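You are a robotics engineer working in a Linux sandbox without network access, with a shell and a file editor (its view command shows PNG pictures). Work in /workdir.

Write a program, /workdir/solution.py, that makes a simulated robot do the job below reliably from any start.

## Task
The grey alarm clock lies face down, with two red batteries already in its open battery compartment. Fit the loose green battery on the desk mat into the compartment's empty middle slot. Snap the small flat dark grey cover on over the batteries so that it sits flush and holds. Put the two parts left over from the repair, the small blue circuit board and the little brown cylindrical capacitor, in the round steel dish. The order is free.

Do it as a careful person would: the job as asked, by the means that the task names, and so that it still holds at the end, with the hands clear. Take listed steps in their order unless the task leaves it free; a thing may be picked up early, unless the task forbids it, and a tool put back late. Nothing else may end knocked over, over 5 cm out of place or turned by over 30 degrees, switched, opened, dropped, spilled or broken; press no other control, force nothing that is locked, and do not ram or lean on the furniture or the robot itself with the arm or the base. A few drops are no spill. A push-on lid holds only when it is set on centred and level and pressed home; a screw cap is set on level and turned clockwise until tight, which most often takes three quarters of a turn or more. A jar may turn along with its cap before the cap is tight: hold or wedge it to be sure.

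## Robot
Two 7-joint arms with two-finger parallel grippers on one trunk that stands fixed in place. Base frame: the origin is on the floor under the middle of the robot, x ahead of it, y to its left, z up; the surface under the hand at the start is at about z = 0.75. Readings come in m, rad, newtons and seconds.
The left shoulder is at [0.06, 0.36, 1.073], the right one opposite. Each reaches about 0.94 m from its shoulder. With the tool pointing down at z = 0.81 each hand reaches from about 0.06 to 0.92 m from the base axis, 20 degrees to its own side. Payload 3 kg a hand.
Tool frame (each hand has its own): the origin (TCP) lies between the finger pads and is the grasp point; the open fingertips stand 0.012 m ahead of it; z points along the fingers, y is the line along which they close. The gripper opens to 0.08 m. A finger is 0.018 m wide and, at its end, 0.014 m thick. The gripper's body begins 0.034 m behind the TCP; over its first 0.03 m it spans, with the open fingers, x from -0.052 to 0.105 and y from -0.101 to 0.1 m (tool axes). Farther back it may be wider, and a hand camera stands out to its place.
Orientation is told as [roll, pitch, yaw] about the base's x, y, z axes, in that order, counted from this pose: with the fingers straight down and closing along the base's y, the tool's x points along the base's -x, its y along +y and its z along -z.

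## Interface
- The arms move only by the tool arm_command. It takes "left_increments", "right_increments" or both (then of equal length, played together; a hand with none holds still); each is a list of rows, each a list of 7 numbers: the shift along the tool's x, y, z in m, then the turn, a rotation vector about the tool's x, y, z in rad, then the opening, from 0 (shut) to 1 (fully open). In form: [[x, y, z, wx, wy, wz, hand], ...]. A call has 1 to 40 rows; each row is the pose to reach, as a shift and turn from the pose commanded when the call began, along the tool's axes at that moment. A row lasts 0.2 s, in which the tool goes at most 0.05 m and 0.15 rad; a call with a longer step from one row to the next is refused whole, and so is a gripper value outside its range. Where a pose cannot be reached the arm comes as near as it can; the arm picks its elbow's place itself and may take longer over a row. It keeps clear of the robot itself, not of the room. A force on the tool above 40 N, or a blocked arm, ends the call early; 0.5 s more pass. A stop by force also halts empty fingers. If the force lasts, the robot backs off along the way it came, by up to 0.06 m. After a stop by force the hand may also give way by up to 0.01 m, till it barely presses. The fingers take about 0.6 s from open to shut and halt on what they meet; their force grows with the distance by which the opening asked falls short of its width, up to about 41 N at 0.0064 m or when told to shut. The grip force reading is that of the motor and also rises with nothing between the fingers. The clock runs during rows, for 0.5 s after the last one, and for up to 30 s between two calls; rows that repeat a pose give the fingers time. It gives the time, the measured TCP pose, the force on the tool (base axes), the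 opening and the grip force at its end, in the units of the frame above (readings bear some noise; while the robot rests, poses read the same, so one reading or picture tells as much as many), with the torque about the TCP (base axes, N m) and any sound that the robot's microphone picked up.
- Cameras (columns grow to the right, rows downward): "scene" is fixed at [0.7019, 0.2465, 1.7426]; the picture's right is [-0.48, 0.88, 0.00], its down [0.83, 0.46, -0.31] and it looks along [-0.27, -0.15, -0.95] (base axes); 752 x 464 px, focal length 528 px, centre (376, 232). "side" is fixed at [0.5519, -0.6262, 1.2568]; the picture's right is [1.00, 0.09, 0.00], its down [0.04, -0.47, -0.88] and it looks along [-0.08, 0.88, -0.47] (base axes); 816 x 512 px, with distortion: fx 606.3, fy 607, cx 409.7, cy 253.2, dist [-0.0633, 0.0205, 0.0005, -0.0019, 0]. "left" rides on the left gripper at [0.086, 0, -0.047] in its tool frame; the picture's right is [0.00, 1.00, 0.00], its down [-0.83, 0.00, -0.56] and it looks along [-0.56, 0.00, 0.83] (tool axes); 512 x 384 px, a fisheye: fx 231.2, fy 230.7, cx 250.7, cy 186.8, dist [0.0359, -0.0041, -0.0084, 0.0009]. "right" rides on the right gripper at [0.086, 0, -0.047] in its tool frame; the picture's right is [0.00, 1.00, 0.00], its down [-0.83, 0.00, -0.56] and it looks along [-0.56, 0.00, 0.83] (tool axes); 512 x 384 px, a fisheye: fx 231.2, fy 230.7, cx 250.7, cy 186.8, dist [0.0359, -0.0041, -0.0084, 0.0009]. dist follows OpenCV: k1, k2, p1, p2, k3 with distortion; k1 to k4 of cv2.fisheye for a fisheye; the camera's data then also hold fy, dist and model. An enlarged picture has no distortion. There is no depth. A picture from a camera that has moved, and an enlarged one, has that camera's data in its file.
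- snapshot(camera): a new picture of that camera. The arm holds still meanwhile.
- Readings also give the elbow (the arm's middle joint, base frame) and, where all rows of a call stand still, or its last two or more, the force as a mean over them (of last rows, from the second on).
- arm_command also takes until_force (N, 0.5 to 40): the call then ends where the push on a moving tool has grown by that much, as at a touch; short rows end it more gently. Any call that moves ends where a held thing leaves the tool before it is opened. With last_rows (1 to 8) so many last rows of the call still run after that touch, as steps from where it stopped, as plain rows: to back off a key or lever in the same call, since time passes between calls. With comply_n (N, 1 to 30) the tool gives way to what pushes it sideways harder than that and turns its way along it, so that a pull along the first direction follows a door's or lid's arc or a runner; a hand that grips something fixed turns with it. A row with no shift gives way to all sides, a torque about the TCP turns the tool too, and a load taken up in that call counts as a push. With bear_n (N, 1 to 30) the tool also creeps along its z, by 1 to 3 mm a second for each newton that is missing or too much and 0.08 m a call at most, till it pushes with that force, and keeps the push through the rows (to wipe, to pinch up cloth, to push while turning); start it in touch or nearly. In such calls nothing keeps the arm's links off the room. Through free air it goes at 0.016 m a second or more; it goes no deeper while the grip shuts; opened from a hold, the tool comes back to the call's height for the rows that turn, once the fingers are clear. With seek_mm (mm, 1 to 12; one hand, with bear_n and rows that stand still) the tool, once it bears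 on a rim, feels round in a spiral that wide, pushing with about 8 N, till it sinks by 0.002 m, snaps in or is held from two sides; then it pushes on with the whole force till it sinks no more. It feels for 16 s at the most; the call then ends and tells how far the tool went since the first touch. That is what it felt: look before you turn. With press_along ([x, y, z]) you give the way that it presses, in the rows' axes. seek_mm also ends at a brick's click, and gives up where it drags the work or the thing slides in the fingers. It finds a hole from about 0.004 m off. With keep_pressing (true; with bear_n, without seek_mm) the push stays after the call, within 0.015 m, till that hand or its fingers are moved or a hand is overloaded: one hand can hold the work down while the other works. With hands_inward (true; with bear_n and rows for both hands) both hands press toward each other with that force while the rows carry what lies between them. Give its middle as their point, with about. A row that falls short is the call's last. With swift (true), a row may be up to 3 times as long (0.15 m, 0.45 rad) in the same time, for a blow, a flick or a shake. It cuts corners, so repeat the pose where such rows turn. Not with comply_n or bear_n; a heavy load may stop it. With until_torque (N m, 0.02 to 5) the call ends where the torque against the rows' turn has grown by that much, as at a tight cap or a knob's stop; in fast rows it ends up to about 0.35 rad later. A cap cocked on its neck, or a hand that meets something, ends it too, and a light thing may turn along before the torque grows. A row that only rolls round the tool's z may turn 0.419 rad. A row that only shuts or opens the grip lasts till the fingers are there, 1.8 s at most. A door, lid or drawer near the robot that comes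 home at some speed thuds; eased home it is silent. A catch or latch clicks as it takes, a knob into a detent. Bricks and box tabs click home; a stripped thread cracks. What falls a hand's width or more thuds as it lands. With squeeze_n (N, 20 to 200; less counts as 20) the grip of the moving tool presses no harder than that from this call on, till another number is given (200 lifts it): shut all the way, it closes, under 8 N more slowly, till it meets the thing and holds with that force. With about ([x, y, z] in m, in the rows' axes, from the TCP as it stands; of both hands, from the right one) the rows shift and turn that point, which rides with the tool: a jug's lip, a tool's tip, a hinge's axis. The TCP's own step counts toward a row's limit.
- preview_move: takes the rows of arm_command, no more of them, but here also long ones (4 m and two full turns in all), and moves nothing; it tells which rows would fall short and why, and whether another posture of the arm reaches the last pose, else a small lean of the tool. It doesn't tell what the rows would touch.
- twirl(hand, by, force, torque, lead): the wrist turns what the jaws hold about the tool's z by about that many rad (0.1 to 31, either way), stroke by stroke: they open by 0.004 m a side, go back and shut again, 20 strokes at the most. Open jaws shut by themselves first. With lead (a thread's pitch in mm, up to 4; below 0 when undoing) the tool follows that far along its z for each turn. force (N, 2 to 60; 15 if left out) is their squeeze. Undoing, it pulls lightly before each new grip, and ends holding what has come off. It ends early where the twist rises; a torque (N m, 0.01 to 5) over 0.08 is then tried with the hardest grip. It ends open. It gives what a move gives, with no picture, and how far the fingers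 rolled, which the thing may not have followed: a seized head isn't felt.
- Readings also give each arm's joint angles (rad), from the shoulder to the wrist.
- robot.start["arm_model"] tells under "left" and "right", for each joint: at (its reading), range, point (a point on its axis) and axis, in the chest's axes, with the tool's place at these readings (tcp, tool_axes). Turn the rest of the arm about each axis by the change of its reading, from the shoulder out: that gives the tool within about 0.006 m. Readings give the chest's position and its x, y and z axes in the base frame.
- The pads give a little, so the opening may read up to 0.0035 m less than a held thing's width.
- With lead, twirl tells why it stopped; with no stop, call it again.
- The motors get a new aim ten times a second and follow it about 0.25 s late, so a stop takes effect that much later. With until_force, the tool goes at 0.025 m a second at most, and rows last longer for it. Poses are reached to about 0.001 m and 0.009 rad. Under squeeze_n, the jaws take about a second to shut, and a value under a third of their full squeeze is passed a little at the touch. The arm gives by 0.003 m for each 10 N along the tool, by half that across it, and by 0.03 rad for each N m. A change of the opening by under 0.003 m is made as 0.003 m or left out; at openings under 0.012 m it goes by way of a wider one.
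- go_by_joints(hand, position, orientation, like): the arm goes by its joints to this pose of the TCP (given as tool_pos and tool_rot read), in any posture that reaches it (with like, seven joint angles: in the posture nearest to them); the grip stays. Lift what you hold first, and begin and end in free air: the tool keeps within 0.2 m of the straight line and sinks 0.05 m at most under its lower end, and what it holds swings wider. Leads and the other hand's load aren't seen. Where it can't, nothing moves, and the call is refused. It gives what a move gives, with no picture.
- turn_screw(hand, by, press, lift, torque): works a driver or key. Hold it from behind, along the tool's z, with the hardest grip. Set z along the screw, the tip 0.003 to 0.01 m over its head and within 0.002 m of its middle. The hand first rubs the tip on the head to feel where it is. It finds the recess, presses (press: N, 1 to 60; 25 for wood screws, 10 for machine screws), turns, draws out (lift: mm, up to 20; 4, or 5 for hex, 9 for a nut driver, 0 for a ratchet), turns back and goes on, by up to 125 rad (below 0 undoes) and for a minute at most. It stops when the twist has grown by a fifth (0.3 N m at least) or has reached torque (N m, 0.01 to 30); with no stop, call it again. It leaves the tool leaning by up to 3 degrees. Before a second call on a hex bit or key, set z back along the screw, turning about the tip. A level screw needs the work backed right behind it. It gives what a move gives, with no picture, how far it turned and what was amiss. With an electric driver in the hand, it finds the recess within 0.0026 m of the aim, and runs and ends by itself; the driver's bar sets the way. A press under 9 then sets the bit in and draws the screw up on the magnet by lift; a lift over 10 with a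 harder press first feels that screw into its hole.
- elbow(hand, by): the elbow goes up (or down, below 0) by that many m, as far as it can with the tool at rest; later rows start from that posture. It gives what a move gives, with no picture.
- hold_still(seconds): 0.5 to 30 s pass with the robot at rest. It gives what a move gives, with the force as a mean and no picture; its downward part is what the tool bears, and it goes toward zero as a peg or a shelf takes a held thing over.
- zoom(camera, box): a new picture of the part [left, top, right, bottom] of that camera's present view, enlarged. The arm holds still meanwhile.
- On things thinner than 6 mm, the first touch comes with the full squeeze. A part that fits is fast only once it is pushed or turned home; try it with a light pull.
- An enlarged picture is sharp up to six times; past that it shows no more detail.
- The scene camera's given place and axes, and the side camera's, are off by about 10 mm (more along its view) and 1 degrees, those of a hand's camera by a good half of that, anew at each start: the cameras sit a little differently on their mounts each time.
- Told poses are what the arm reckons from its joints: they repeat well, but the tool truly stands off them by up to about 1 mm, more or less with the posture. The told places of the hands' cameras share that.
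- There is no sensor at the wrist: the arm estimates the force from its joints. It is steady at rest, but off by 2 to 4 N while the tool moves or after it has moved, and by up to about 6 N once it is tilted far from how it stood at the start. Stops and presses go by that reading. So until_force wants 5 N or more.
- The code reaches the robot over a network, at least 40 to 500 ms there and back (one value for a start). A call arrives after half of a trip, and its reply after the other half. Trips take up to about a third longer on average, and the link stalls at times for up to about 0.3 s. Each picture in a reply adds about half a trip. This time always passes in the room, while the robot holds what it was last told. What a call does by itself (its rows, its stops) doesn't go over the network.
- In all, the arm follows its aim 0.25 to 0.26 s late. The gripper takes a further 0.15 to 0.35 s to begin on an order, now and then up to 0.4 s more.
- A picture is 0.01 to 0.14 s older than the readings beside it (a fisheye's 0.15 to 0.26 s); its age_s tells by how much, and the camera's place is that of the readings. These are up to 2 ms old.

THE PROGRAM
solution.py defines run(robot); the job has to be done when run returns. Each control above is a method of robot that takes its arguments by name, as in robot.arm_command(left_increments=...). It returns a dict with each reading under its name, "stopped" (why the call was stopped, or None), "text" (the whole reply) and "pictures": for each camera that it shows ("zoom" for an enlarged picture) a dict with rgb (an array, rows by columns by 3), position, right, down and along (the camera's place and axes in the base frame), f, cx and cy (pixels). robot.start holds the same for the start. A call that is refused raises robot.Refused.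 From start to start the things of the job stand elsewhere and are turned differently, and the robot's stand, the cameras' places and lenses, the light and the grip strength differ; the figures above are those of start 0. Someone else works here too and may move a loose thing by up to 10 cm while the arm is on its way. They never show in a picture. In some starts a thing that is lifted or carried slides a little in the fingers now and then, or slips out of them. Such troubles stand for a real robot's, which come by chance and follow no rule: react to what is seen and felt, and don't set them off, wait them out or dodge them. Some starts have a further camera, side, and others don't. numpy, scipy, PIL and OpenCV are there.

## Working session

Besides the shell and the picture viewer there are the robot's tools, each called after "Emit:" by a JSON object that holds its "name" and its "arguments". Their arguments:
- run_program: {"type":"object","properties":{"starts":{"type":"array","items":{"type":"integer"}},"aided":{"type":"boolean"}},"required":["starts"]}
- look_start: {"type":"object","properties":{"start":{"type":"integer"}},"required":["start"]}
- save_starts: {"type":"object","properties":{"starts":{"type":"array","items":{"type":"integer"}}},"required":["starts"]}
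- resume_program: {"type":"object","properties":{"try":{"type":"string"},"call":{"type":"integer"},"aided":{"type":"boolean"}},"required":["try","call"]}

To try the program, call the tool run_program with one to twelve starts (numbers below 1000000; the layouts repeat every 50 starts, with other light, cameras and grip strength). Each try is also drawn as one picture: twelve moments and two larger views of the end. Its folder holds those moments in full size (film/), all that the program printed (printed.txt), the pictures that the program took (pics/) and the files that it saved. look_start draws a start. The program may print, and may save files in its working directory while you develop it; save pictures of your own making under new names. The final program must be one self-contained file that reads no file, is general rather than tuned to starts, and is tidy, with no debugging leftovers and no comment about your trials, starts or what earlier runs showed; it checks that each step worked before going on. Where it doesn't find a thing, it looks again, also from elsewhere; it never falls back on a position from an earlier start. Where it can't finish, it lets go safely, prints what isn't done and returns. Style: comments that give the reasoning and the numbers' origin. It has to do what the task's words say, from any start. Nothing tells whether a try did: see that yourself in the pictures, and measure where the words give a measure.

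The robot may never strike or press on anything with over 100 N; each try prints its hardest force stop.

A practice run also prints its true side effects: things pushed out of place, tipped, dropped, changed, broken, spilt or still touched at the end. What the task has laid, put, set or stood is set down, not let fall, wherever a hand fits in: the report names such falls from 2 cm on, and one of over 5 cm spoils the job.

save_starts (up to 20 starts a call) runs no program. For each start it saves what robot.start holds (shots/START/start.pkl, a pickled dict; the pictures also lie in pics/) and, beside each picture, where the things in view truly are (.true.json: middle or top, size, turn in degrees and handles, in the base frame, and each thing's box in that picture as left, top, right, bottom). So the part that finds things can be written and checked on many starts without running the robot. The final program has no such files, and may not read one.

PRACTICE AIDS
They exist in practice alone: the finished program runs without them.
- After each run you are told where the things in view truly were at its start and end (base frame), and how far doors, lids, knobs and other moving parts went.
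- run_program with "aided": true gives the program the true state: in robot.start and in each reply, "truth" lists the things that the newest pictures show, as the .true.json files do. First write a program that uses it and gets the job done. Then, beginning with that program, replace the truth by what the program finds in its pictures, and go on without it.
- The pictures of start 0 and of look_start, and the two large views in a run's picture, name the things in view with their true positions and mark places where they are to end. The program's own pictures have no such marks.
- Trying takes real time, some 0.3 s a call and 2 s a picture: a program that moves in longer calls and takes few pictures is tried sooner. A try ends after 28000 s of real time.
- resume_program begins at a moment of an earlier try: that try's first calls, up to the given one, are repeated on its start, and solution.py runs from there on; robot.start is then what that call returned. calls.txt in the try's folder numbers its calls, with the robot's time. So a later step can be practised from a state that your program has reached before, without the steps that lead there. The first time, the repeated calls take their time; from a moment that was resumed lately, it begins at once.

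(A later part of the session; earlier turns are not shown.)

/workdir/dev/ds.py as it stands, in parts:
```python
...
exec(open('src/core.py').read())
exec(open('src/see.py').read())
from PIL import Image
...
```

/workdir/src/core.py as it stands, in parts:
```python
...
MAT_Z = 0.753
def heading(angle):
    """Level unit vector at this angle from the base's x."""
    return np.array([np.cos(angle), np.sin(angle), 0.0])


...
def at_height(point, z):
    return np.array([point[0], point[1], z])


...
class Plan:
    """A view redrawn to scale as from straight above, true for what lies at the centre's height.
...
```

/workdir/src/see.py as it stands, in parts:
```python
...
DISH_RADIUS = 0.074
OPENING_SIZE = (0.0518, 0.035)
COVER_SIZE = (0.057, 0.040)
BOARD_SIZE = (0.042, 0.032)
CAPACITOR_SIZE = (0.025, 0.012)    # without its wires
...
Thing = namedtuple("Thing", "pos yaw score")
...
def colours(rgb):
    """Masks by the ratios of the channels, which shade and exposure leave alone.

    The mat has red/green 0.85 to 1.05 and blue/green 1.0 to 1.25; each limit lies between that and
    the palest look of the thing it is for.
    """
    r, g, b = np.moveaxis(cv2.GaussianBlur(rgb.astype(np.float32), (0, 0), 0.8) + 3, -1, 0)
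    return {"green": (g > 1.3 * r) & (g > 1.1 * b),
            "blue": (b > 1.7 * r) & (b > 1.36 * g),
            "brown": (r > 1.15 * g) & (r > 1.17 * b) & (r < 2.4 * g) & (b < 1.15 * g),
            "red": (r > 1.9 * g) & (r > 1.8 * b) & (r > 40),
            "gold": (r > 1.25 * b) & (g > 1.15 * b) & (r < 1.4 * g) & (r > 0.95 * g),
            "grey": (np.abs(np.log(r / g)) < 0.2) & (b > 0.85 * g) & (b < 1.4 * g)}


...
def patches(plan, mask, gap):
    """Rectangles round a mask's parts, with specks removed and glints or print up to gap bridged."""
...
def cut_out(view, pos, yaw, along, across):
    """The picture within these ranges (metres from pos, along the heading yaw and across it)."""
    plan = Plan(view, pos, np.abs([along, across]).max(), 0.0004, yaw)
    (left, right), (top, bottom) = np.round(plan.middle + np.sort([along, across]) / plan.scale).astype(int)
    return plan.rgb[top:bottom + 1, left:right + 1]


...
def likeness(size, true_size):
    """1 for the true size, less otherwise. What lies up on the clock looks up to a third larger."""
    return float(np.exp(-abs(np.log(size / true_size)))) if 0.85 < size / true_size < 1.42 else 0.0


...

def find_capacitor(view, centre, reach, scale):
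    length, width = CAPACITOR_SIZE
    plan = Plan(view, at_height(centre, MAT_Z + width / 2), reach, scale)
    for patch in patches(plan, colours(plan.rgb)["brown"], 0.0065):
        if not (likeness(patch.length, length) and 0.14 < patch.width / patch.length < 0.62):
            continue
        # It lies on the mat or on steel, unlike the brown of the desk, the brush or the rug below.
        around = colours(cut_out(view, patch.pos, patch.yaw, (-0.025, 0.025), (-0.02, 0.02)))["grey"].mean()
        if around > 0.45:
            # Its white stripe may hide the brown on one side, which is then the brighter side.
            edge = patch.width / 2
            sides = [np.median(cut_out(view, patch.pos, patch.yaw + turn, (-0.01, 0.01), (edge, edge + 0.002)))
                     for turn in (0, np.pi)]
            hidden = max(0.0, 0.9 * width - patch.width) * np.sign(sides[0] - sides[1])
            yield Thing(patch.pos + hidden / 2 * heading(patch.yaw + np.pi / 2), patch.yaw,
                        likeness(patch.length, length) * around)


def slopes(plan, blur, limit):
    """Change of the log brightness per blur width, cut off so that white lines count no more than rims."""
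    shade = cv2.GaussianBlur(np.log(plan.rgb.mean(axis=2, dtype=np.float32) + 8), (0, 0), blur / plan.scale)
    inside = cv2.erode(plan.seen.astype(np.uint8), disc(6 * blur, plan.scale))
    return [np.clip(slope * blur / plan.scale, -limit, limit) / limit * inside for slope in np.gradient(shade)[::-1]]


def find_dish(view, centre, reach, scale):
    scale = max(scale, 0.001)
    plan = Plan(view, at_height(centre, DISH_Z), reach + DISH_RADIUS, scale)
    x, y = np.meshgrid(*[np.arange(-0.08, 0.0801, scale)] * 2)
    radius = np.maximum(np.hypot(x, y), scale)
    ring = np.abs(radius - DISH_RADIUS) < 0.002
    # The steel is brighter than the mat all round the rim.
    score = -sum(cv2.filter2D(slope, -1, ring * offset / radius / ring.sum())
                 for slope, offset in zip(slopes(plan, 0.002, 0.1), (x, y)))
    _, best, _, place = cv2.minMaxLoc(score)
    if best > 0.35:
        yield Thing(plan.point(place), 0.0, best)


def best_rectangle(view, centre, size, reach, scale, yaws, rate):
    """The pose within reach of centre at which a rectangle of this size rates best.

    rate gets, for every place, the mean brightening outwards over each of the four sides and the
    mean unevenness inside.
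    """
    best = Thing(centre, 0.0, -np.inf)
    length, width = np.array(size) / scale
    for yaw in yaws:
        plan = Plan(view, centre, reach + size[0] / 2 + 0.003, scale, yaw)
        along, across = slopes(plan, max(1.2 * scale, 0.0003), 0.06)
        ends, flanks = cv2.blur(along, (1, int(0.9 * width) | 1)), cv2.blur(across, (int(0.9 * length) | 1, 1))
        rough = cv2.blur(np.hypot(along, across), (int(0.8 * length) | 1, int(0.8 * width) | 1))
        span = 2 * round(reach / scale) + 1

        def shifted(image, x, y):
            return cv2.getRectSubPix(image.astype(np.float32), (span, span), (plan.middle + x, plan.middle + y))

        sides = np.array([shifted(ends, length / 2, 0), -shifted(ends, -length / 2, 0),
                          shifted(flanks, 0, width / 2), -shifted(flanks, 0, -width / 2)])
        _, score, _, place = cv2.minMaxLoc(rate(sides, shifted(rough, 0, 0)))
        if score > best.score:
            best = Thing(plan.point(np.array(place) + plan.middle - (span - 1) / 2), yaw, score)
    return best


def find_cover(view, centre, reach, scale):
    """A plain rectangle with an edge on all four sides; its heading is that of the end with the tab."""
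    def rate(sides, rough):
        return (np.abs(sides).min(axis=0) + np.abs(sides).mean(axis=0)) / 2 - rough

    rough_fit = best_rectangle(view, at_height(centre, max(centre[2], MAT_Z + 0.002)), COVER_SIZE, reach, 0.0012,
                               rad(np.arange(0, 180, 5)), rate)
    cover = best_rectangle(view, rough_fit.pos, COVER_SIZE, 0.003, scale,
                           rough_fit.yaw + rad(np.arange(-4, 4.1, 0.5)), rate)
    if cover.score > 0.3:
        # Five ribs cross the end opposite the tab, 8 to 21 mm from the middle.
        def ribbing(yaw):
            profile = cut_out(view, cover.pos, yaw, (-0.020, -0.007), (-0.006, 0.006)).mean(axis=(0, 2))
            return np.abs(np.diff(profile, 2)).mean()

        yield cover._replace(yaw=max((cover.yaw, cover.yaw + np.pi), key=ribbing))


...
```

View /workdir/tmp/a.png

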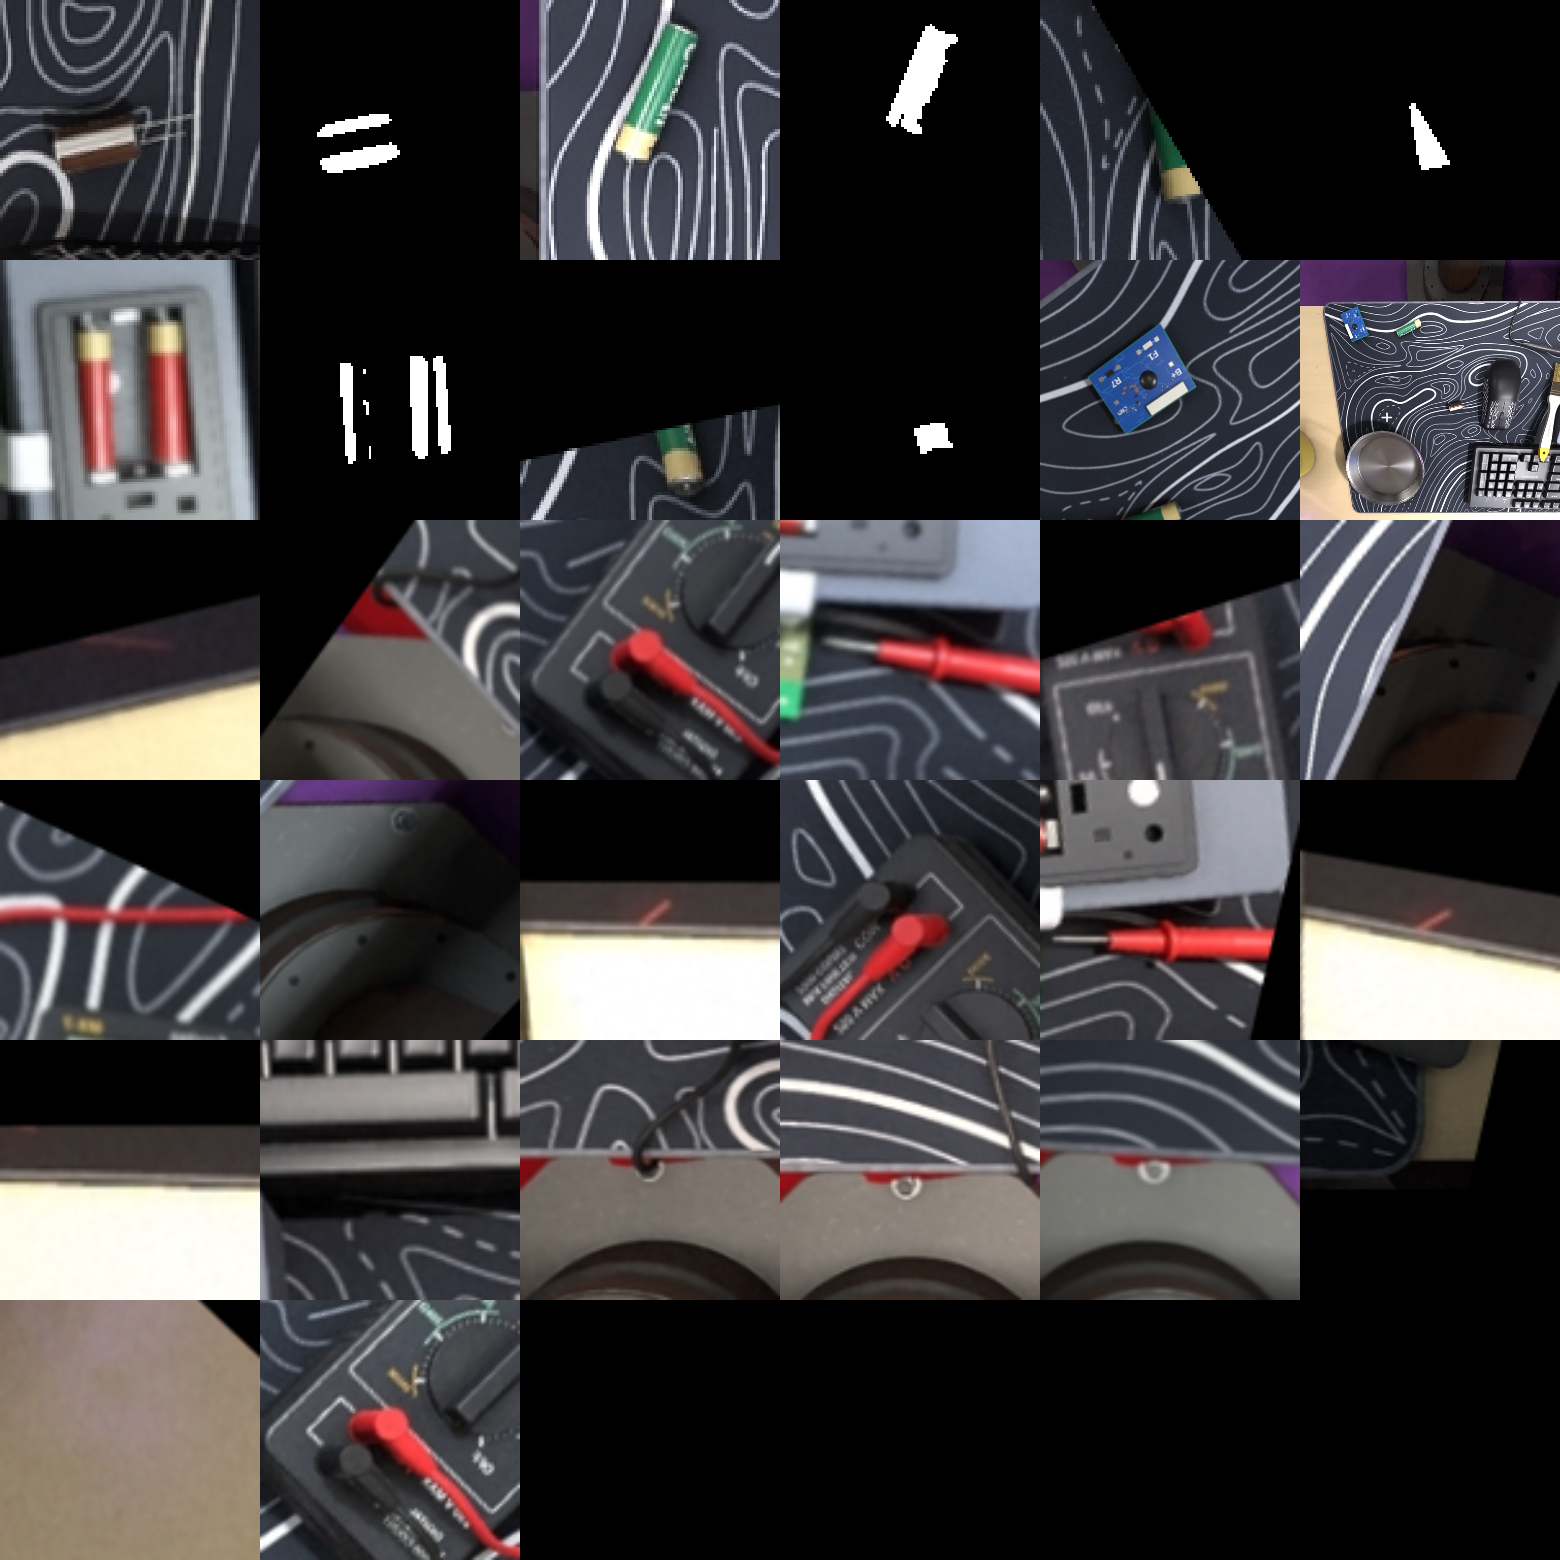

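```bash
cd /workdir; python - <<'E'
s=open('src/see.py').read()
s=s.replace('''"red": (r > 1.9 * g) & (r > 1.8 * b) & (r > 40),
            "gold": (r > 1.25 * b) & (g > 1.15 * b) & (r < 1.4 * g) & (r > 0.95 * g),''','''"red": (r > 1.5 * g) & (r > 1.5 * b) & (r > 40),
            "deep red": (r > 2.4 * g) & (r > 2 * b),
            "gold": (r > 1.12 * b) & (g > 1.1 * b) & (r < 1.4 * g) & (r > 0.92 * g),''')
a=s.index('def find_capacitor'); b=s.index('def slopes')
s=s[:a]+'''def find_capacitor(view, centre, reach, scale):
    length, width = CAPACITOR_SIZE
    plan = Plan(view, at_height(centre, MAT_Z + width / 2), reach, scale)
    for patch in patches(plan, colours(plan.rgb)["brown"], 0.008):
        if not (likeness(patch.length, length) and 0.14 < patch.width / patch.length < 0.8):
            continue
        # Its white stripe may hide the brown on one side, which is then the brighter side.
        edge = patch.width / 2
        sides = [np.median(cut_out(view, patch.pos, patch.yaw + turn, (-0.01, 0.01), (edge, edge + 0.002)))
                 for turn in (0, np.pi)]
        hidden = max(0.0, width - patch.width) * np.sign(sides[0] - sides[1])
        pos = patch.pos + hidden / 2 * heading(patch.yaw + np.pi / 2)
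        body = cut_out(view, pos, patch.yaw, (-0.01, 0.01), (-0.0045, 0.0045))
        brown = colours(body)["brown"]
        if brown.mean() < 0.2:
            continue
        filled = (brown | (body.min(axis=2) > 1.8 * np.median(body[brown][:, 1]))).mean()
        # It lies on the mat or on steel, unlike the brown of the desk or the fringe of a red lead.
        around = colours(cut_out(view, pos, patch.yaw, (-0.025, 0.025), (-0.018, 0.018)))
        if filled > 0.75 and around["grey"].mean() > 0.5 and around["deep red"].mean() < 0.04:
            yield Thing(pos, patch.yaw, likeness(patch.length, length) * filled)


'''+s[b:]
s=s.replace('''    return [np.clip(slope * blur / plan.scale, -limit, limit) / limit * inside for slope in np.gradient(shade)[::-1]]''','''    steps = np.array(np.gradient(shade)[::-1]) * (blur / plan.scale)
    return steps / (np.hypot(*steps) + limit) * inside''').replace("cut off so that","squashed to under 1 so that")
s=s.replace('''    score = -sum(cv2.filter2D(slope, -1, ring * offset / radius / ring.sum())
                 for slope, offset in zip(slopes(plan, 0.002, 0.1), (x, y)))
''','''    edges = slopes(plan, 0.0015, 0.04)
    score = -sum(cv2.filter2D(slope, -1, ring * offset / radius / ring.sum()) for slope, offset in zip(edges, (x, y)))
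    floor = (radius < 0.045) / (radius < 0.045).sum()
    score *= cv2.filter2D((colours(plan.rgb)["grey"] & plan.seen).astype(np.float32), -1, floor) > 0.5
    score -= 0.5 * cv2.filter2D(np.hypot(*edges), -1, floor)
''').replace("if best > 0.35:","if best > 0.1:").replace("0.0003), 0.06)","0.0003), 0.03)").replace("if cover.score > 0.3:","if cover.score > 0.1:")
s=s.replace("OPENING_SIZE = (0.0518, 0.035)","OPENING_SIZE = (0.052, 0.0348)").replace("COVER_SIZE = (0.057, 0.040)","COVER_SIZE = (0.0568, 0.040)")
open('src/see.py','w').write(s)
E
python dev/ev.py cap bat dish slot cov
```

```text
== cap
1 ['', '', '-8.6 -0.4 -0.7d s0.93 | 289.9 75.8 -40.0d s0.64', 'CLOSE', '-0.1 -0.7 0.4d s0.88']
2 ['', '-9.2 0.2 6.7d s0.86 | 210.6 74.7 -56.9d s0.71', '-1.7 -3.5 0.1d s1.00', 'CLOSE', '0.2 -1.3 -0.3d s0.99']
53 ['', '', '3.7 2.6 1.5d s0.98', 'CLOSE', '0.6 0.8 -0.8d s0.99']
54 ['', '-0.7 -4.5 0.7d s0.88', '-2.6 3.4 0.7d s0.95', 'CLOSE', '0.1 -0.2 0.7d s0.94']
55 ['-215.4 290.3 77.0d s0.65', '4.3 -9.1 1.7d s0.97', '11.0 -2.2 1.0d s0.98', 'CLOSE', '0.3 -0.9 1.0d s0.99']
56 ['716.4 97.6 41.0d s0.70', '0.7 0.4 -0.4d s0.99', '1.4 1.9 -4.0d s0.87 | 174.4 -170.9 -81.3d s0.71', 'CLOSE', '-0.2 -0.3 -0.9d s0.83']
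57 ['-392.2 -297.2 -90.0d s0.80 | -52.4 -172.3 -16.4d s0.73', '-4.6 -9.2 0.0d s0.95 | -392.4 -287.8 80.0d s0.81 | -188.2 -132.8 7.9d s0.75 | -395.4 -147.2 -90.0d s0.65', '', 'CLOSE', '0.5 -0.7 0.0d s0.98']
58 ['-322.1 268.7 -18.0d s0.78 | -295.8 -11.5 -18.0d s0.78', '-0.3 7.3 0.4d s1.00', '10.4 -3.1 -2.1d s0.96', 'CLOSE', '-0.5 -0.2 -0.3d s0.99']
59 ['-719.8 -57.7 -9.0d s0.92', '', '-0.7 6.1 1.3d s0.97', 'CLOSE', '-0.4 -1.1 0.5d s0.98']
60 ['', '2.2 -0.8 -0.1d s0.96 | -78.5 -158.3 1.7d s0.78 | 177.6 -110.5 -17.1d s0.64', '2.3 -1.7 -0.5d s0.94', 'CLOSE', '0.4 0.4 0.5d s0.98']
1.5947883129119873
== bat
1 ['', '-8.9 -1.0 0.5d s0.99', '-8.7 0.6 0.3d s0.99', 'CLOSE', '-0.6 -0.3 -0.3d s0.99', '-0.4 -0.7 0.3d s1.00']
2 ['', '5.4 -7.9 1.9d s1.00', '1.0 0.2 0.9d s0.97', 'CLOSE', '0.5 -0.2 -0.4d s0.98', '0.4 -0.3 0.2d s1.00']
53 ['', '-2.1 4.8 -0.0d s0.99', '-0.1 5.0 2.1d s0.99', 'CLOSE', '0.1 1.0 -0.7d s0.99', '0.9 -1.2 -0.6d s1.00']
54 ['', '', '-4.3 6.5 -2.0d s0.99', 'CLOSE', '-0.5 -0.1 -0.6d s0.99', '']
55 ['', '', '-11.5 2.4 0.8d s0.98', 'CLOSE', '-0.0 0.1 0.5d s0.99', '0.2 -0.3 0.2d s0.99']
56 ['', '', '-4.4 1.2 -1.0d s0.99', 'CLOSE', '0.3 -0.3 0.0d s1.00', '-1.5 0.8 -0.0d s1.00']
57 ['', '', '-1.3 3.0 0.7d s0.99', 'CLOSE', '-0.3 -0.1 -0.0d s0.99', '-0.1 0.8 -0.0d s1.00']
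58 ['', '-0.1 7.4 -0.4d s0.99', '8.5 -6.7 -0.2d s0.94', 'CLOSE', '-0.7 0.8 -0.2d s0.99', '-0.6 -0.2 -0.1d s1.00']
59 ['', '0.0 -1.1 -0.3d s0.99', '5.7 -6.9 -0.4d s0.96', 'CLOSE', '0.3 0.1 0.4d s1.00', '-0.7 0.0 0.5d s0.99']
60 ['', '-4.1 -0.4 -0.3d s0.99', '-3.0 3.5 0.9d s0.99', 'CLOSE', '0.3 -0.5 -0.0d s1.00', '-0.2 0.3 -0.1d s1.00']
1.655383825302124
== dish
1 ['', '', '', 'CLOSE', '0.0 0.0 -0.0d s0.29']
2 ['', '2.0 -6.0 -0.0d s0.19', '3.0 -2.0 -0.0d s0.34', 'CLOSE', '1.0 -2.0 -0.0d s0.15']
53 ['', '-4.0 1.0 -0.0d s0.18', '1.0 5.0 -0.0d s0.11', 'CLOSE', '1.0 0.0 -0.0d s0.28']
54 ['', '', '-2.4 6.3 0.0d s0.47', 'CLOSE', '0.0 0.0 0.0d s0.36']
55 ['-143.8 -888.5 -0.0d s0.14', '', '0.7 11.0 -0.0d s0.49', 'CLOSE', '0.0 0.0 -0.0d s0.41']
56 ['-694.0 -343.0 -0.0d s0.20', '', '-1.0 -3.0 -0.0d s0.23', 'CLOSE', '0.0 0.0 -0.0d s0.35']
57 ['', '3.0 11.0 0.0d s0.39', '7.0 5.0 0.0d s0.11', 'CLOSE', '0.0 -0.0 0.0d s0.38']
58 ['', '', '-3.3 -5.5 0.0d s0.29', 'CLOSE', '-0.1 1.0 0.0d s0.32']
59 ['', '', '-1.0 7.0 -0.0d s0.49', 'CLOSE', '-1.0 1.0 -0.0d s0.36']
60 ['', '', '-0.7 1.9 -0.0d s0.19', 'CLOSE', '0.3 -0.9 -0.0d s0.49']
2.7195446491241455
== slot
1 ['', '-1.9 7.7 0.8d s0.41', '', 'CLOSE', '-0.8 0.4 -0.4d s0.79', '-0.2 0.2 -0.4d s0.62', '-0.4 0.3 -0.3d s0.77']
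2 ['', '-1.7 5.3 -0.9d s0.55', '', 'CLOSE', '-0.5 0.5 -0.8d s0.84', '0.2 0.7 -0.9d s0.57', '0.4 0.8 -0.5d s0.86']
53 ['', '2.1 -4.1 -0.7d s0.62', '', 'CLOSE', '-0.8 0.9 -0.5d s0.87', '-0.6 1.0 -1.2d s0.51', '-0.2 1.0 -0.8d s0.85']
54 ['', '1.8 -2.9 0.4d s0.49', '', 'CLOSE', '0.6 0.5 -0.3d s0.87', '0.9 0.3 -0.6d s0.60', '1.1 0.3 -0.2d s0.81']
55 ['', '-8.3 7.1 0.9d s0.50', '', 'CLOSE', '0.5 0.3 -0.4d s0.84', '1.2 0.3 -0.4d s0.66', '1.2 0.3 -0.8d s0.87']
56 ['', '-0.1 1.1 -0.8d s0.50', '', 'CLOSE', '-0.7 1.1 -0.2d s0.81', '-0.3 1.1 -0.1d s0.59', '-0.2 0.7 -0.2d s0.80']
57 ['8.4 -4.6 -0.1d s0.66', '6.8 -3.5 0.4d s0.63', '', 'CLOSE', '0.8 1.3 -0.6d s0.88', '0.6 1.5 -1.1d s0.56', '1.1 1.6 -0.3d s0.84']
58 ['', '4.8 -3.8 0.1d s0.67', '', 'CLOSE', '0.6 1.1 -0.1d s0.86', '0.8 1.0 -0.2d s0.65', '1.0 1.2 -0.1d s0.87']
59 ['', '-3.4 0.8 1.2d s0.60', '', 'CLOSE', '0.1 0.2 -0.3d s0.88', '0.5 -0.1 -0.7d s0.72', '0.9 0.3 -0.5d s0.88']
60 ['-1.1 1.0 2.3d s0.30', '3.1 3.8 0.7d s0.61', '', 'CLOSE', '0.5 0.6 -0.3d s0.87', '0.6 0.6 -0.8d s0.57', '0.9 0.3 -0.7d s0.87']
9.301482200622559
== cov
1 ['-0.4 5.6 0.0d s0.38', '-185.7 -216.9 -94.0d s0.21', '-369.2 -229.6 -89.5d s0.15', 'CLOSE', '-1.4 -0.0 0.0d s0.60', '-2.2 0.3 1.0d s0.16', '-1.0 -0.2 0.0d s0.60']
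2 ['-3.6 5.6 0.0d s0.64', '-504.4 -101.9 -6.5d s0.13', '-697.6 173.6 0.0d s0.13', 'CLOSE', '-0.6 -0.0 0.0d s0.55', '-0.6 0.4 0.0d s0.21', '-0.6 0.6 0.0d s0.60']
53 ['1.2 -4.4 -1.0d s0.65', '-230.4 -184.7 -91.5d s0.12', '-373.6 254.8 179.5d s0.14', 'CLOSE', '-1.2 0.4 -1.0d s0.52', '-0.4 0.4 0.0d s0.23', '-1.6 1.0 -1.0d s0.53']
54 ['2.0 -4.4 -0.5d s0.56', '4.6 -4.6 2.5d s0.34', '-333.2 223.6 -177.5d s0.18', 'CLOSE', '0.2 0.0 -0.5d s0.55', '-0.3 -0.3 2.5d s0.11', '-0.2 -0.0 0.0d s0.54']
55 ['-5.2 6.8 1.5d s0.46', '-11.2 4.4 1.0d s0.29', '-344.0 218.0 1.0d s0.15', 'CLOSE', '0.0 -0.4 -0.5d s0.52', '', '0.4 0.0 -0.5d s0.59']
56 ['1.2 0.4 -0.5d s0.62', '-2.8 -2.0 178.0d s0.40', '-326.0 258.4 2.5d s0.15', 'CLOSE', '-0.8 0.2 0.0d s0.59', '', '-0.8 0.4 0.0d s0.59']
57 ['6.4 -5.6 3.0d s0.31', '-183.6 -226.4 -90.5d s0.24', '-461.6 -100.2 -56.0d s0.22', 'CLOSE', '0.2 1.0 0.0d s0.65', '0.0 1.3 1.0d s0.17', '-0.2 1.2 0.0d s0.59']
58 ['3.6 -4.8 -0.5d s0.63', '-222.6 -185.0 -93.5d s0.10', '-695.2 159.6 88.0d s0.15', 'CLOSE', '-0.0 0.4 0.0d s0.62', '0.7 0.9 1.0d s0.20', '-0.4 1.4 0.0d s0.58']
59 ['-0.3 -0.9 3.0d s0.40', '-192.2 -219.4 89.0d s0.21', '-407.2 -233.6 -90.5d s0.16', 'CLOSE', '-0.2 -0.4 0.0d s0.63', '-0.4 -0.0 0.0d s0.28', '0.0 -0.2 0.0d s0.61']
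60 ['1.2 2.0 0.5d s0.58', '-126.0 -215.6 0.0d s0.14', '-698.8 176.0 179.5d s0.17', 'CLOSE', '0.2 0.2 0.0d s0.56', '0.2 0.2 0.0d s0.20', '0.2 0.8 -0.5d s0.57']
30.88063073158264
```

```bash
cd /workdir && ls -la . src dev runs && cat src/core.py
```

```text
.:
total 52
drwxr-xr-x  9 agent agent  4096 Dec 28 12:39 .
drwxr-xr-x 22 root  root   4096 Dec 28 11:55 ..
drwxr-xr-x  2 agent agent  4096 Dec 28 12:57 dev
drwxr-xr-x  2 agent agent  4096 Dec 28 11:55 pics
drwxr-xr-x 28 agent agent  4096 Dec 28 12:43 runs
drwxr-xr-x 52 agent agent  4096 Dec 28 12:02 shots
-rw-r--r--  1 agent agent 12722 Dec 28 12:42 solution.py
drwxr-xr-x  2 agent agent  4096 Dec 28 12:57 src
drwxr-xr-x  3 agent agent  4096 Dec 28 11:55 start0
drwxr-xr-x  2 agent agent  4096 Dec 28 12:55 tmp

dev:
total 100
drwxr-xr-x 2 agent agent 4096 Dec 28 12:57 .
drwxr-xr-x 9 agent agent 4096 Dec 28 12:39 ..
-rw-r--r-- 1 agent agent 3176 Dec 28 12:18 base.py
-rw-r--r-- 1 agent agent 3276 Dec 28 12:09 cal1.py
-rw-r--r-- 1 agent agent 2059 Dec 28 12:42 collect.py
-rw-r--r-- 1 agent agent 1419 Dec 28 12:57 ds.py
-rw-r--r-- 1 agent agent 1097 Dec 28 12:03 e1.py
-rw-r--r-- 1 agent agent 1590 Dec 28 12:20 e10.py
-rw-r--r-- 1 agent agent 1829 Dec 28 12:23 e11.py
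-rw-r--r-- 1 agent agent 2002 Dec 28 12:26 e12.py
-rw-r--r-- 1 agent agent  539 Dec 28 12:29 e13.py
-rw-r--r-- 1 agent agent 1981 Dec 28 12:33 e14.py
-rw-r--r-- 1 agent agent 1132 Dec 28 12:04 e2.py
-rw-r--r-- 1 agent agent 1688 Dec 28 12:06 e3.py
-rw-r--r-- 1 agent agent 1026 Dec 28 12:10 e4.py
-rw-r--r-- 1 agent agent 1274 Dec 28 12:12 e5.py
-rw-r--r-- 1 agent agent 1311 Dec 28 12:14 e6.py
-rw-r--r-- 1 agent agent 1274 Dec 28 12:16 e7.py
-rw-r--r-- 1 agent agent 2244 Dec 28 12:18 e8.py
-rw-r--r-- 1 agent agent 1705 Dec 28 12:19 e9.py
-rw-r--r-- 1 agent agent 1406 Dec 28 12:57 ev.py
-rw-r--r-- 1 agent agent 2210 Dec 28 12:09 geo.py
-rw-r--r-- 1 agent agent  760 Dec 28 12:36 map.py
-rw-r--r-- 1 agent agent  542 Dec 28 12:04 mont.py
-rw-r--r-- 1 agent agent  470 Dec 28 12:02 summ.py

runs:
total 112
drwxr-xr-x 28 agent agent 4096 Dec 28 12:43 .
drwxr-xr-x  9 agent agent 4096 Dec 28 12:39 ..
drwxr-xr-x  4 agent agent 4096 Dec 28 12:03 004_start0
drwxr-xr-x  4 agent agent 4096 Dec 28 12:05 005_start0
drwxr-xr-x  4 agent agent 4096 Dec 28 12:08 006_start0
drwxr-xr-x  4 agent agent 4096 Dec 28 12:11 007_start0
drwxr-xr-x  4 agent agent 4096 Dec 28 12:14 008_start0
drwxr-xr-x  4 agent agent 4096 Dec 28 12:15 009_start0
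drwxr-xr-x  4 agent agent 4096 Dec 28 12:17 010_start0
drwxr-xr-x  4 agent agent 4096 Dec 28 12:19 011_start0
drwxr-xr-x  4 agent agent 4096 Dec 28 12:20 012_start0
drwxr-xr-x  4 agent agent 4096 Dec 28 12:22 013_start0
drwxr-xr-x  4 agent agent 4096 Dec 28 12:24 014_start0
drwxr-xr-x  4 agent agent 4096 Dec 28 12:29 015_start0
drwxr-xr-x  3 agent agent 4096 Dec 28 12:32 016_start0
drwxr-xr-x  4 agent agent 4096 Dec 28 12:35 017_start0
drwxr-xr-x  4 agent agent 4096 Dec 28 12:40 018_start1
drwxr-xr-x  4 agent agent 4096 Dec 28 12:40 018_start2
drwxr-xr-x  4 agent agent 4096 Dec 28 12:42 019_start1
drwxr-xr-x  4 agent agent 4096 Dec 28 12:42 019_start2
drwxr-xr-x  4 agent agent 4096 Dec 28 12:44 020_start53
drwxr-xr-x  4 agent agent 4096 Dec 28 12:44 020_start54
drwxr-xr-x  4 agent agent 4096 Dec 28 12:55 020_start55
drwxr-xr-x  4 agent agent 4096 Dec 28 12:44 020_start56
drwxr-xr-x  4 agent agent 4096 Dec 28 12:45 020_start57
drwxr-xr-x  4 agent agent 4096 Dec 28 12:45 020_start58
drwxr-xr-x  4 agent agent 4096 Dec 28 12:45 020_start59
drwxr-xr-x  4 agent agent 4096 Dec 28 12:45 020_start60

src:
total 32
drwxr-xr-x 2 agent agent  4096 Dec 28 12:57 .
drwxr-xr-x 9 agent agent  4096 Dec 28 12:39 ..
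-rw-r--r-- 1 agent agent 10734 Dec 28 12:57 core.py
-rw-r--r-- 1 agent agent 10424 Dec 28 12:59 see.py
from collections import namedtuple
from itertools import combinations

import cv2
import numpy as np
from scipy.optimize import least_squares
from scipy.spatial.transform import Rotation

rad = np.radians
UP = np.array([0.0, 0.0, 1.0])

# Robot, from its data sheet (metres).
TIP = 0.012                # the fingertips stand this far ahead of the TCP
FULL_OPENING = 0.08
SHOULDER = {"left": np.array([0.06, 0.36]), "right": np.array([0.06, -0.36])}
PARK = {"left": (0.45, 0.48, 1.05), "right": (0.36, -0.48, 1.08)}
MAT_Z = 0.753


def heading(angle):
    """Level unit vector at this angle from the base's x."""
    return np.array([np.cos(angle), np.sin(angle), 0.0])


def wrap(angle, about=0.0, period=2 * np.pi):
    """The angle that is equal modulo period and lies nearest to about."""
    return about + (angle - about + period / 2) % period - period / 2


def at_height(point, z):
    return np.array([point[0], point[1], z])


def tool_axes(yaw, pitch=0.0, roll=0.0):
    """The tool's axes as columns; with all angles zero the fingers point straight down."""
    return Rotation.from_euler("xyz", [roll, pitch, yaw]).as_matrix() @ np.diag([-1.0, 1.0, -1.0])


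class View:
    """An enlarged (hence undistorted) picture with the pose of its camera."""

    def __init__(self, rgb, position, axes, f, centre):
        self.rgb, self.position, self.axes, self.f, self.centre = rgb, position, axes, f, centre

    @classmethod
    def of(cls, picture):
        axes = np.stack([picture[k] for k in ("right", "down", "along")], axis=1)
        return cls(picture["rgb"], np.array(picture["position"]), Rotation.from_matrix(axes).as_matrix(),
                   picture["f"], np.array([picture["cx"], picture["cy"]]))

    def corrected(self, error):
        """The same picture, its camera shifted by error[:3] and turned by error[3:] in its own axes."""
        turn = Rotation.from_rotvec(error[3:]).as_matrix()
        return View(self.rgb, self.position + self.axes @ error[:3], self.axes @ turn, self.f, self.centre)

    def project(self, points):
        local = (points - self.position) @ self.axes
        return self.centre + self.f * local[..., :2] / np.maximum(local[..., 2:], 1e-6)

    def on_plane(self, pixels, z):
        """Where the rays of these pixels meet the level plane at height z."""
        flat = (np.asarray(pixels, float) - self.centre) / self.f
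        rays = flat @ self.axes[:, :2].T + self.axes[:, 2]
        return self.position + rays * (z - self.position[2]) / rays[..., 2:]


class Plan:
    """A view redrawn to scale as from straight above, true for what lies at the centre's height.

    Columns run along the heading yaw and rows a quarter turn anticlockwise from it, so that angles
    in the plan are angles in the base frame less yaw.
    """

    def __init__(self, view, centre, reach, scale, yaw=0.0):
        self.centre, self.scale, self.yaw = np.array(centre, float), scale, yaw
        size = 2 * round(reach / scale) + 1
        self.middle = (size - 1) / 2
        grid = np.stack(np.meshgrid(np.arange(size), np.arange(size)), axis=-1)
        source = view.project(self.point(grid)).astype(np.float32)
        self.seen = ((source > 1) & (source < np.array(view.rgb.shape[1::-1]) - 2)).all(axis=-1)
        self.rgb = cv2.remap(view.rgb, source[..., 0], source[..., 1], cv2.INTER_LINEAR)

    def point(self, pixels):
        offset = (np.asarray(pixels, float) - self.middle) * self.scale
        return self.centre + offset @ np.array([heading(self.yaw), heading(self.yaw + np.pi / 2)])


def mount_error(views, centre):
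    """How a hand camera truly sits, from views of one patch of the mat.

    The told pose is off by several millimetres, more than the slot allows. The mat's print is flat,
    so with the right correction every feature of it falls on the same spot from every view.
    """
    sift, found = cv2.SIFT_create(1200), []
    for view in views:
        plan = Plan(view, centre, 0.11, 0.0004)
        inside = cv2.erode(plan.seen.astype(np.uint8), np.ones((15, 15)))
        keys, marks = sift.detectAndCompute(cv2.cvtColor(plan.rgb, cv2.COLOR_RGB2GRAY), inside)
        found.append((plan.point(np.reshape([k.pt for k in keys], (-1, 2))), marks))
    pairs = []
    for i, (spots, marks) in enumerate(found):
        for j, (other_spots, other_marks) in enumerate(found[:i]):
            if min(len(spots), len(other_spots)) < 12:
                continue
            near = np.linalg.norm(spots[:, None] - other_spots, axis=2) < 0.04
            best = cv2.BFMatcher().knnMatch(marks, other_marks, 2, near.astype(np.uint8))
            good = [m[0] for m in best if len(m) == 2 and m[0].distance < 0.7 * m[1].distance]
            if len(good) < 12:
                continue
            a, b = spots[[m.queryIdx for m in good]], other_spots[[m.trainIdx for m in good]]
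            flat = cv2.findHomography(a[:, :2], b[:, :2], cv2.RANSAC, 0.0004)[1].ravel() > 0
            if flat.sum() >= 12:
                keep = np.flatnonzero(flat)[::1 + flat.sum() // 60]
                pairs.append((i, j, views[i].project(a[keep]), views[j].project(b[keep])))
    if len(pairs) < 2 * len(views) - 3:
        return None

    # Unknowns, each in units of its expected size: the mount (6 mm, 0.6 degrees), the mat's height
    # (3 mm), and for each view what the arm's own reckoning is off by (0.3 mm, 1 mrad).
    unit = np.r_[[0.006] * 3, [0.01] * 3, 0.003, ([3e-4] * 3 + [1e-3] * 3) * len(views)]

    def misfit(unknowns):
        x = unknowns * unit
        true = [v.corrected(x[:6]).corrected(e) for v, e in zip(views, x[7:].reshape(-1, 6))]
        gaps = [true[j].project(true[i].on_plane(a, MAT_Z + x[6])) - b for i, j, a, b in pairs]
        return np.r_[np.concatenate(gaps).ravel() / 0.5, unknowns]

    fit = least_squares(misfit, np.zeros(len(unit)), loss="soft_l1", f_scale=1.5, max_nfev=40)
    return (fit.x * unit)[:7]


class Hand:
    """One arm: moves given as poses in the base frame, and looks with its camera."""

    def __init__(self, robot, side):
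        self.robot, self.side, self.reply = robot, side, robot.start
        self.pose = np.zeros(6)    # as commanded: position, yaw (not wrapped), pitch, roll
        self.pose = self.measured()
        self.opening = self.width
        self.lens = robot.start["pictures"][side]
        camera = View.of(self.lens)
        self.mount = self.axes.T @ (camera.position - self.pos), self.axes.T @ camera.axes
        self.error = np.zeros(6)

    pos = property(lambda self: self.pose[:3].copy())
    yaw = property(lambda self: self.pose[3])
    axes = property(lambda self: tool_axes(*self.pose[3:]))
    width = property(lambda self: self.reply[self.side + "_width"])
    force = property(lambda self: np.array(self.reply[self.side + "_ft_force"]))

    def measured(self):
        roll, pitch, yaw = self.reply[self.side + "_tool_rot"]
        return np.r_[self.reply[self.side + "_tool_pos"], wrap(yaw, self.yaw), pitch, roll]

    def bearing(self, point):
        offset = point[:2] - SHOULDER[self.side]
        return np.arctan2(offset[1], offset[0])

    def easy_yaw(self, point):
        """The middle of the wrist's range, which spans 164 degrees to either side of it."""
        return self.bearing(point) + rad(-45 if self.side == "left" else 45)

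    def follow(self, goal, opening=None, step=0.04, hold=0, **options):
        """Go straight from the commanded pose to goal; False if a force or a slip ended the move."""
        if opening is not None:
            self.opening = opening
        way = goal - self.pose
        count = int(max(1, np.ceil(np.linalg.norm(way[:3]) / step), np.ceil(np.abs(way[3:]).sum() / 0.14)))
        poses = [self.pose + way * min(1, k / count) for k in range(1, count + hold + 1)]
        for first in range(0, len(poses), 20):    # 20 rows turn by under half a turn
            part, axes = poses[first:first + 20], self.axes
            rows = [np.r_[axes.T @ (p[:3] - self.pos),
                          Rotation.from_matrix(axes.T @ tool_axes(*p[3:])).as_rotvec(),
                          min(1.0, self.opening / FULL_OPENING)].tolist() for p in part]
            self.reply = self.robot.arm_command(**{self.side + "_increments": rows}, **options)
            self.pose = part[-1]
            if self.reply["stopped"]:
                self.pose = self.measured()
                return False
        return True

    def move(self, pos, yaw=None, pitch=0.0, roll=0.0, **options):
        """A move through free air. It starts from the measured pose, so errors do not add up."""
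        goal = np.r_[pos, self.yaw if yaw is None else yaw, pitch, roll]
        self.pose = self.measured()
        return self.follow(goal, **options)

    def picture(self, point, radius):
        """An enlarged picture of all within radius of the point."""
        camera = View(None, self.pos + self.axes @ self.mount[0], self.axes @ self.mount[1], 0, 0)
        camera = camera.corrected(self.error)
        local = (point - camera.position) @ camera.axes
        off_axis = np.hypot(*local[:2])
        middle = (np.array([self.lens["cx"], self.lens["cy"]])
                  + self.lens["f"] * np.arctan2(off_axis, local[2]) * local[:2] / max(off_axis, 1e-9))
        half = self.lens["f"] * np.arctan2(radius, np.linalg.norm(local))
        middle = np.clip(middle, half + 1, np.array(self.lens["rgb"].shape[1::-1]) - half - 1)
        reply = self.robot.zoom(camera=self.side, box=np.r_[middle - half, middle + half].tolist())
        return View.of(reply["pictures"]["zoom"]).corrected(self.error)

    def look(self, point, distance, radius, yaw, pitch=rad(16), **options):
        """Bring the camera over the point and take a picture.

        The point lies 18 degrees off the lens's axis, on the side away from the fingers, which leaves
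        them out of the picture; a pitch of 16 degrees then looks straight down on it.
        """
        sight = self.mount[1] @ [0, -np.sin(rad(18)), np.cos(rad(18))]
        self.move(point - tool_axes(yaw, pitch) @ (self.mount[0] + distance * sight), yaw, pitch, hold=1, **options)
        return self.picture(point, radius)

    def calibration_views(self, spot):
        # Half a turn in all shows the sideways error; other tilts and distances show the rest.
        stations = ((-90, 16, 0.15, (0.02, 0)), (-45, -12, 0.17, (0, 0)), (0, 16, 0.15, (-0.02, 0.02)),
                    (0, 30, 0.27, (0, 0)), (45, -12, 0.17, (0, 0)), (90, 16, 0.15, (0, -0.02)))
        middle = (2 * self.bearing(spot) + self.easy_yaw(spot)) / 3
        return [self.look(spot + [*shift, 0], distance, 0.085, middle + rad(turn), rad(pitch))
                for turn, pitch, distance, shift in stations]
```

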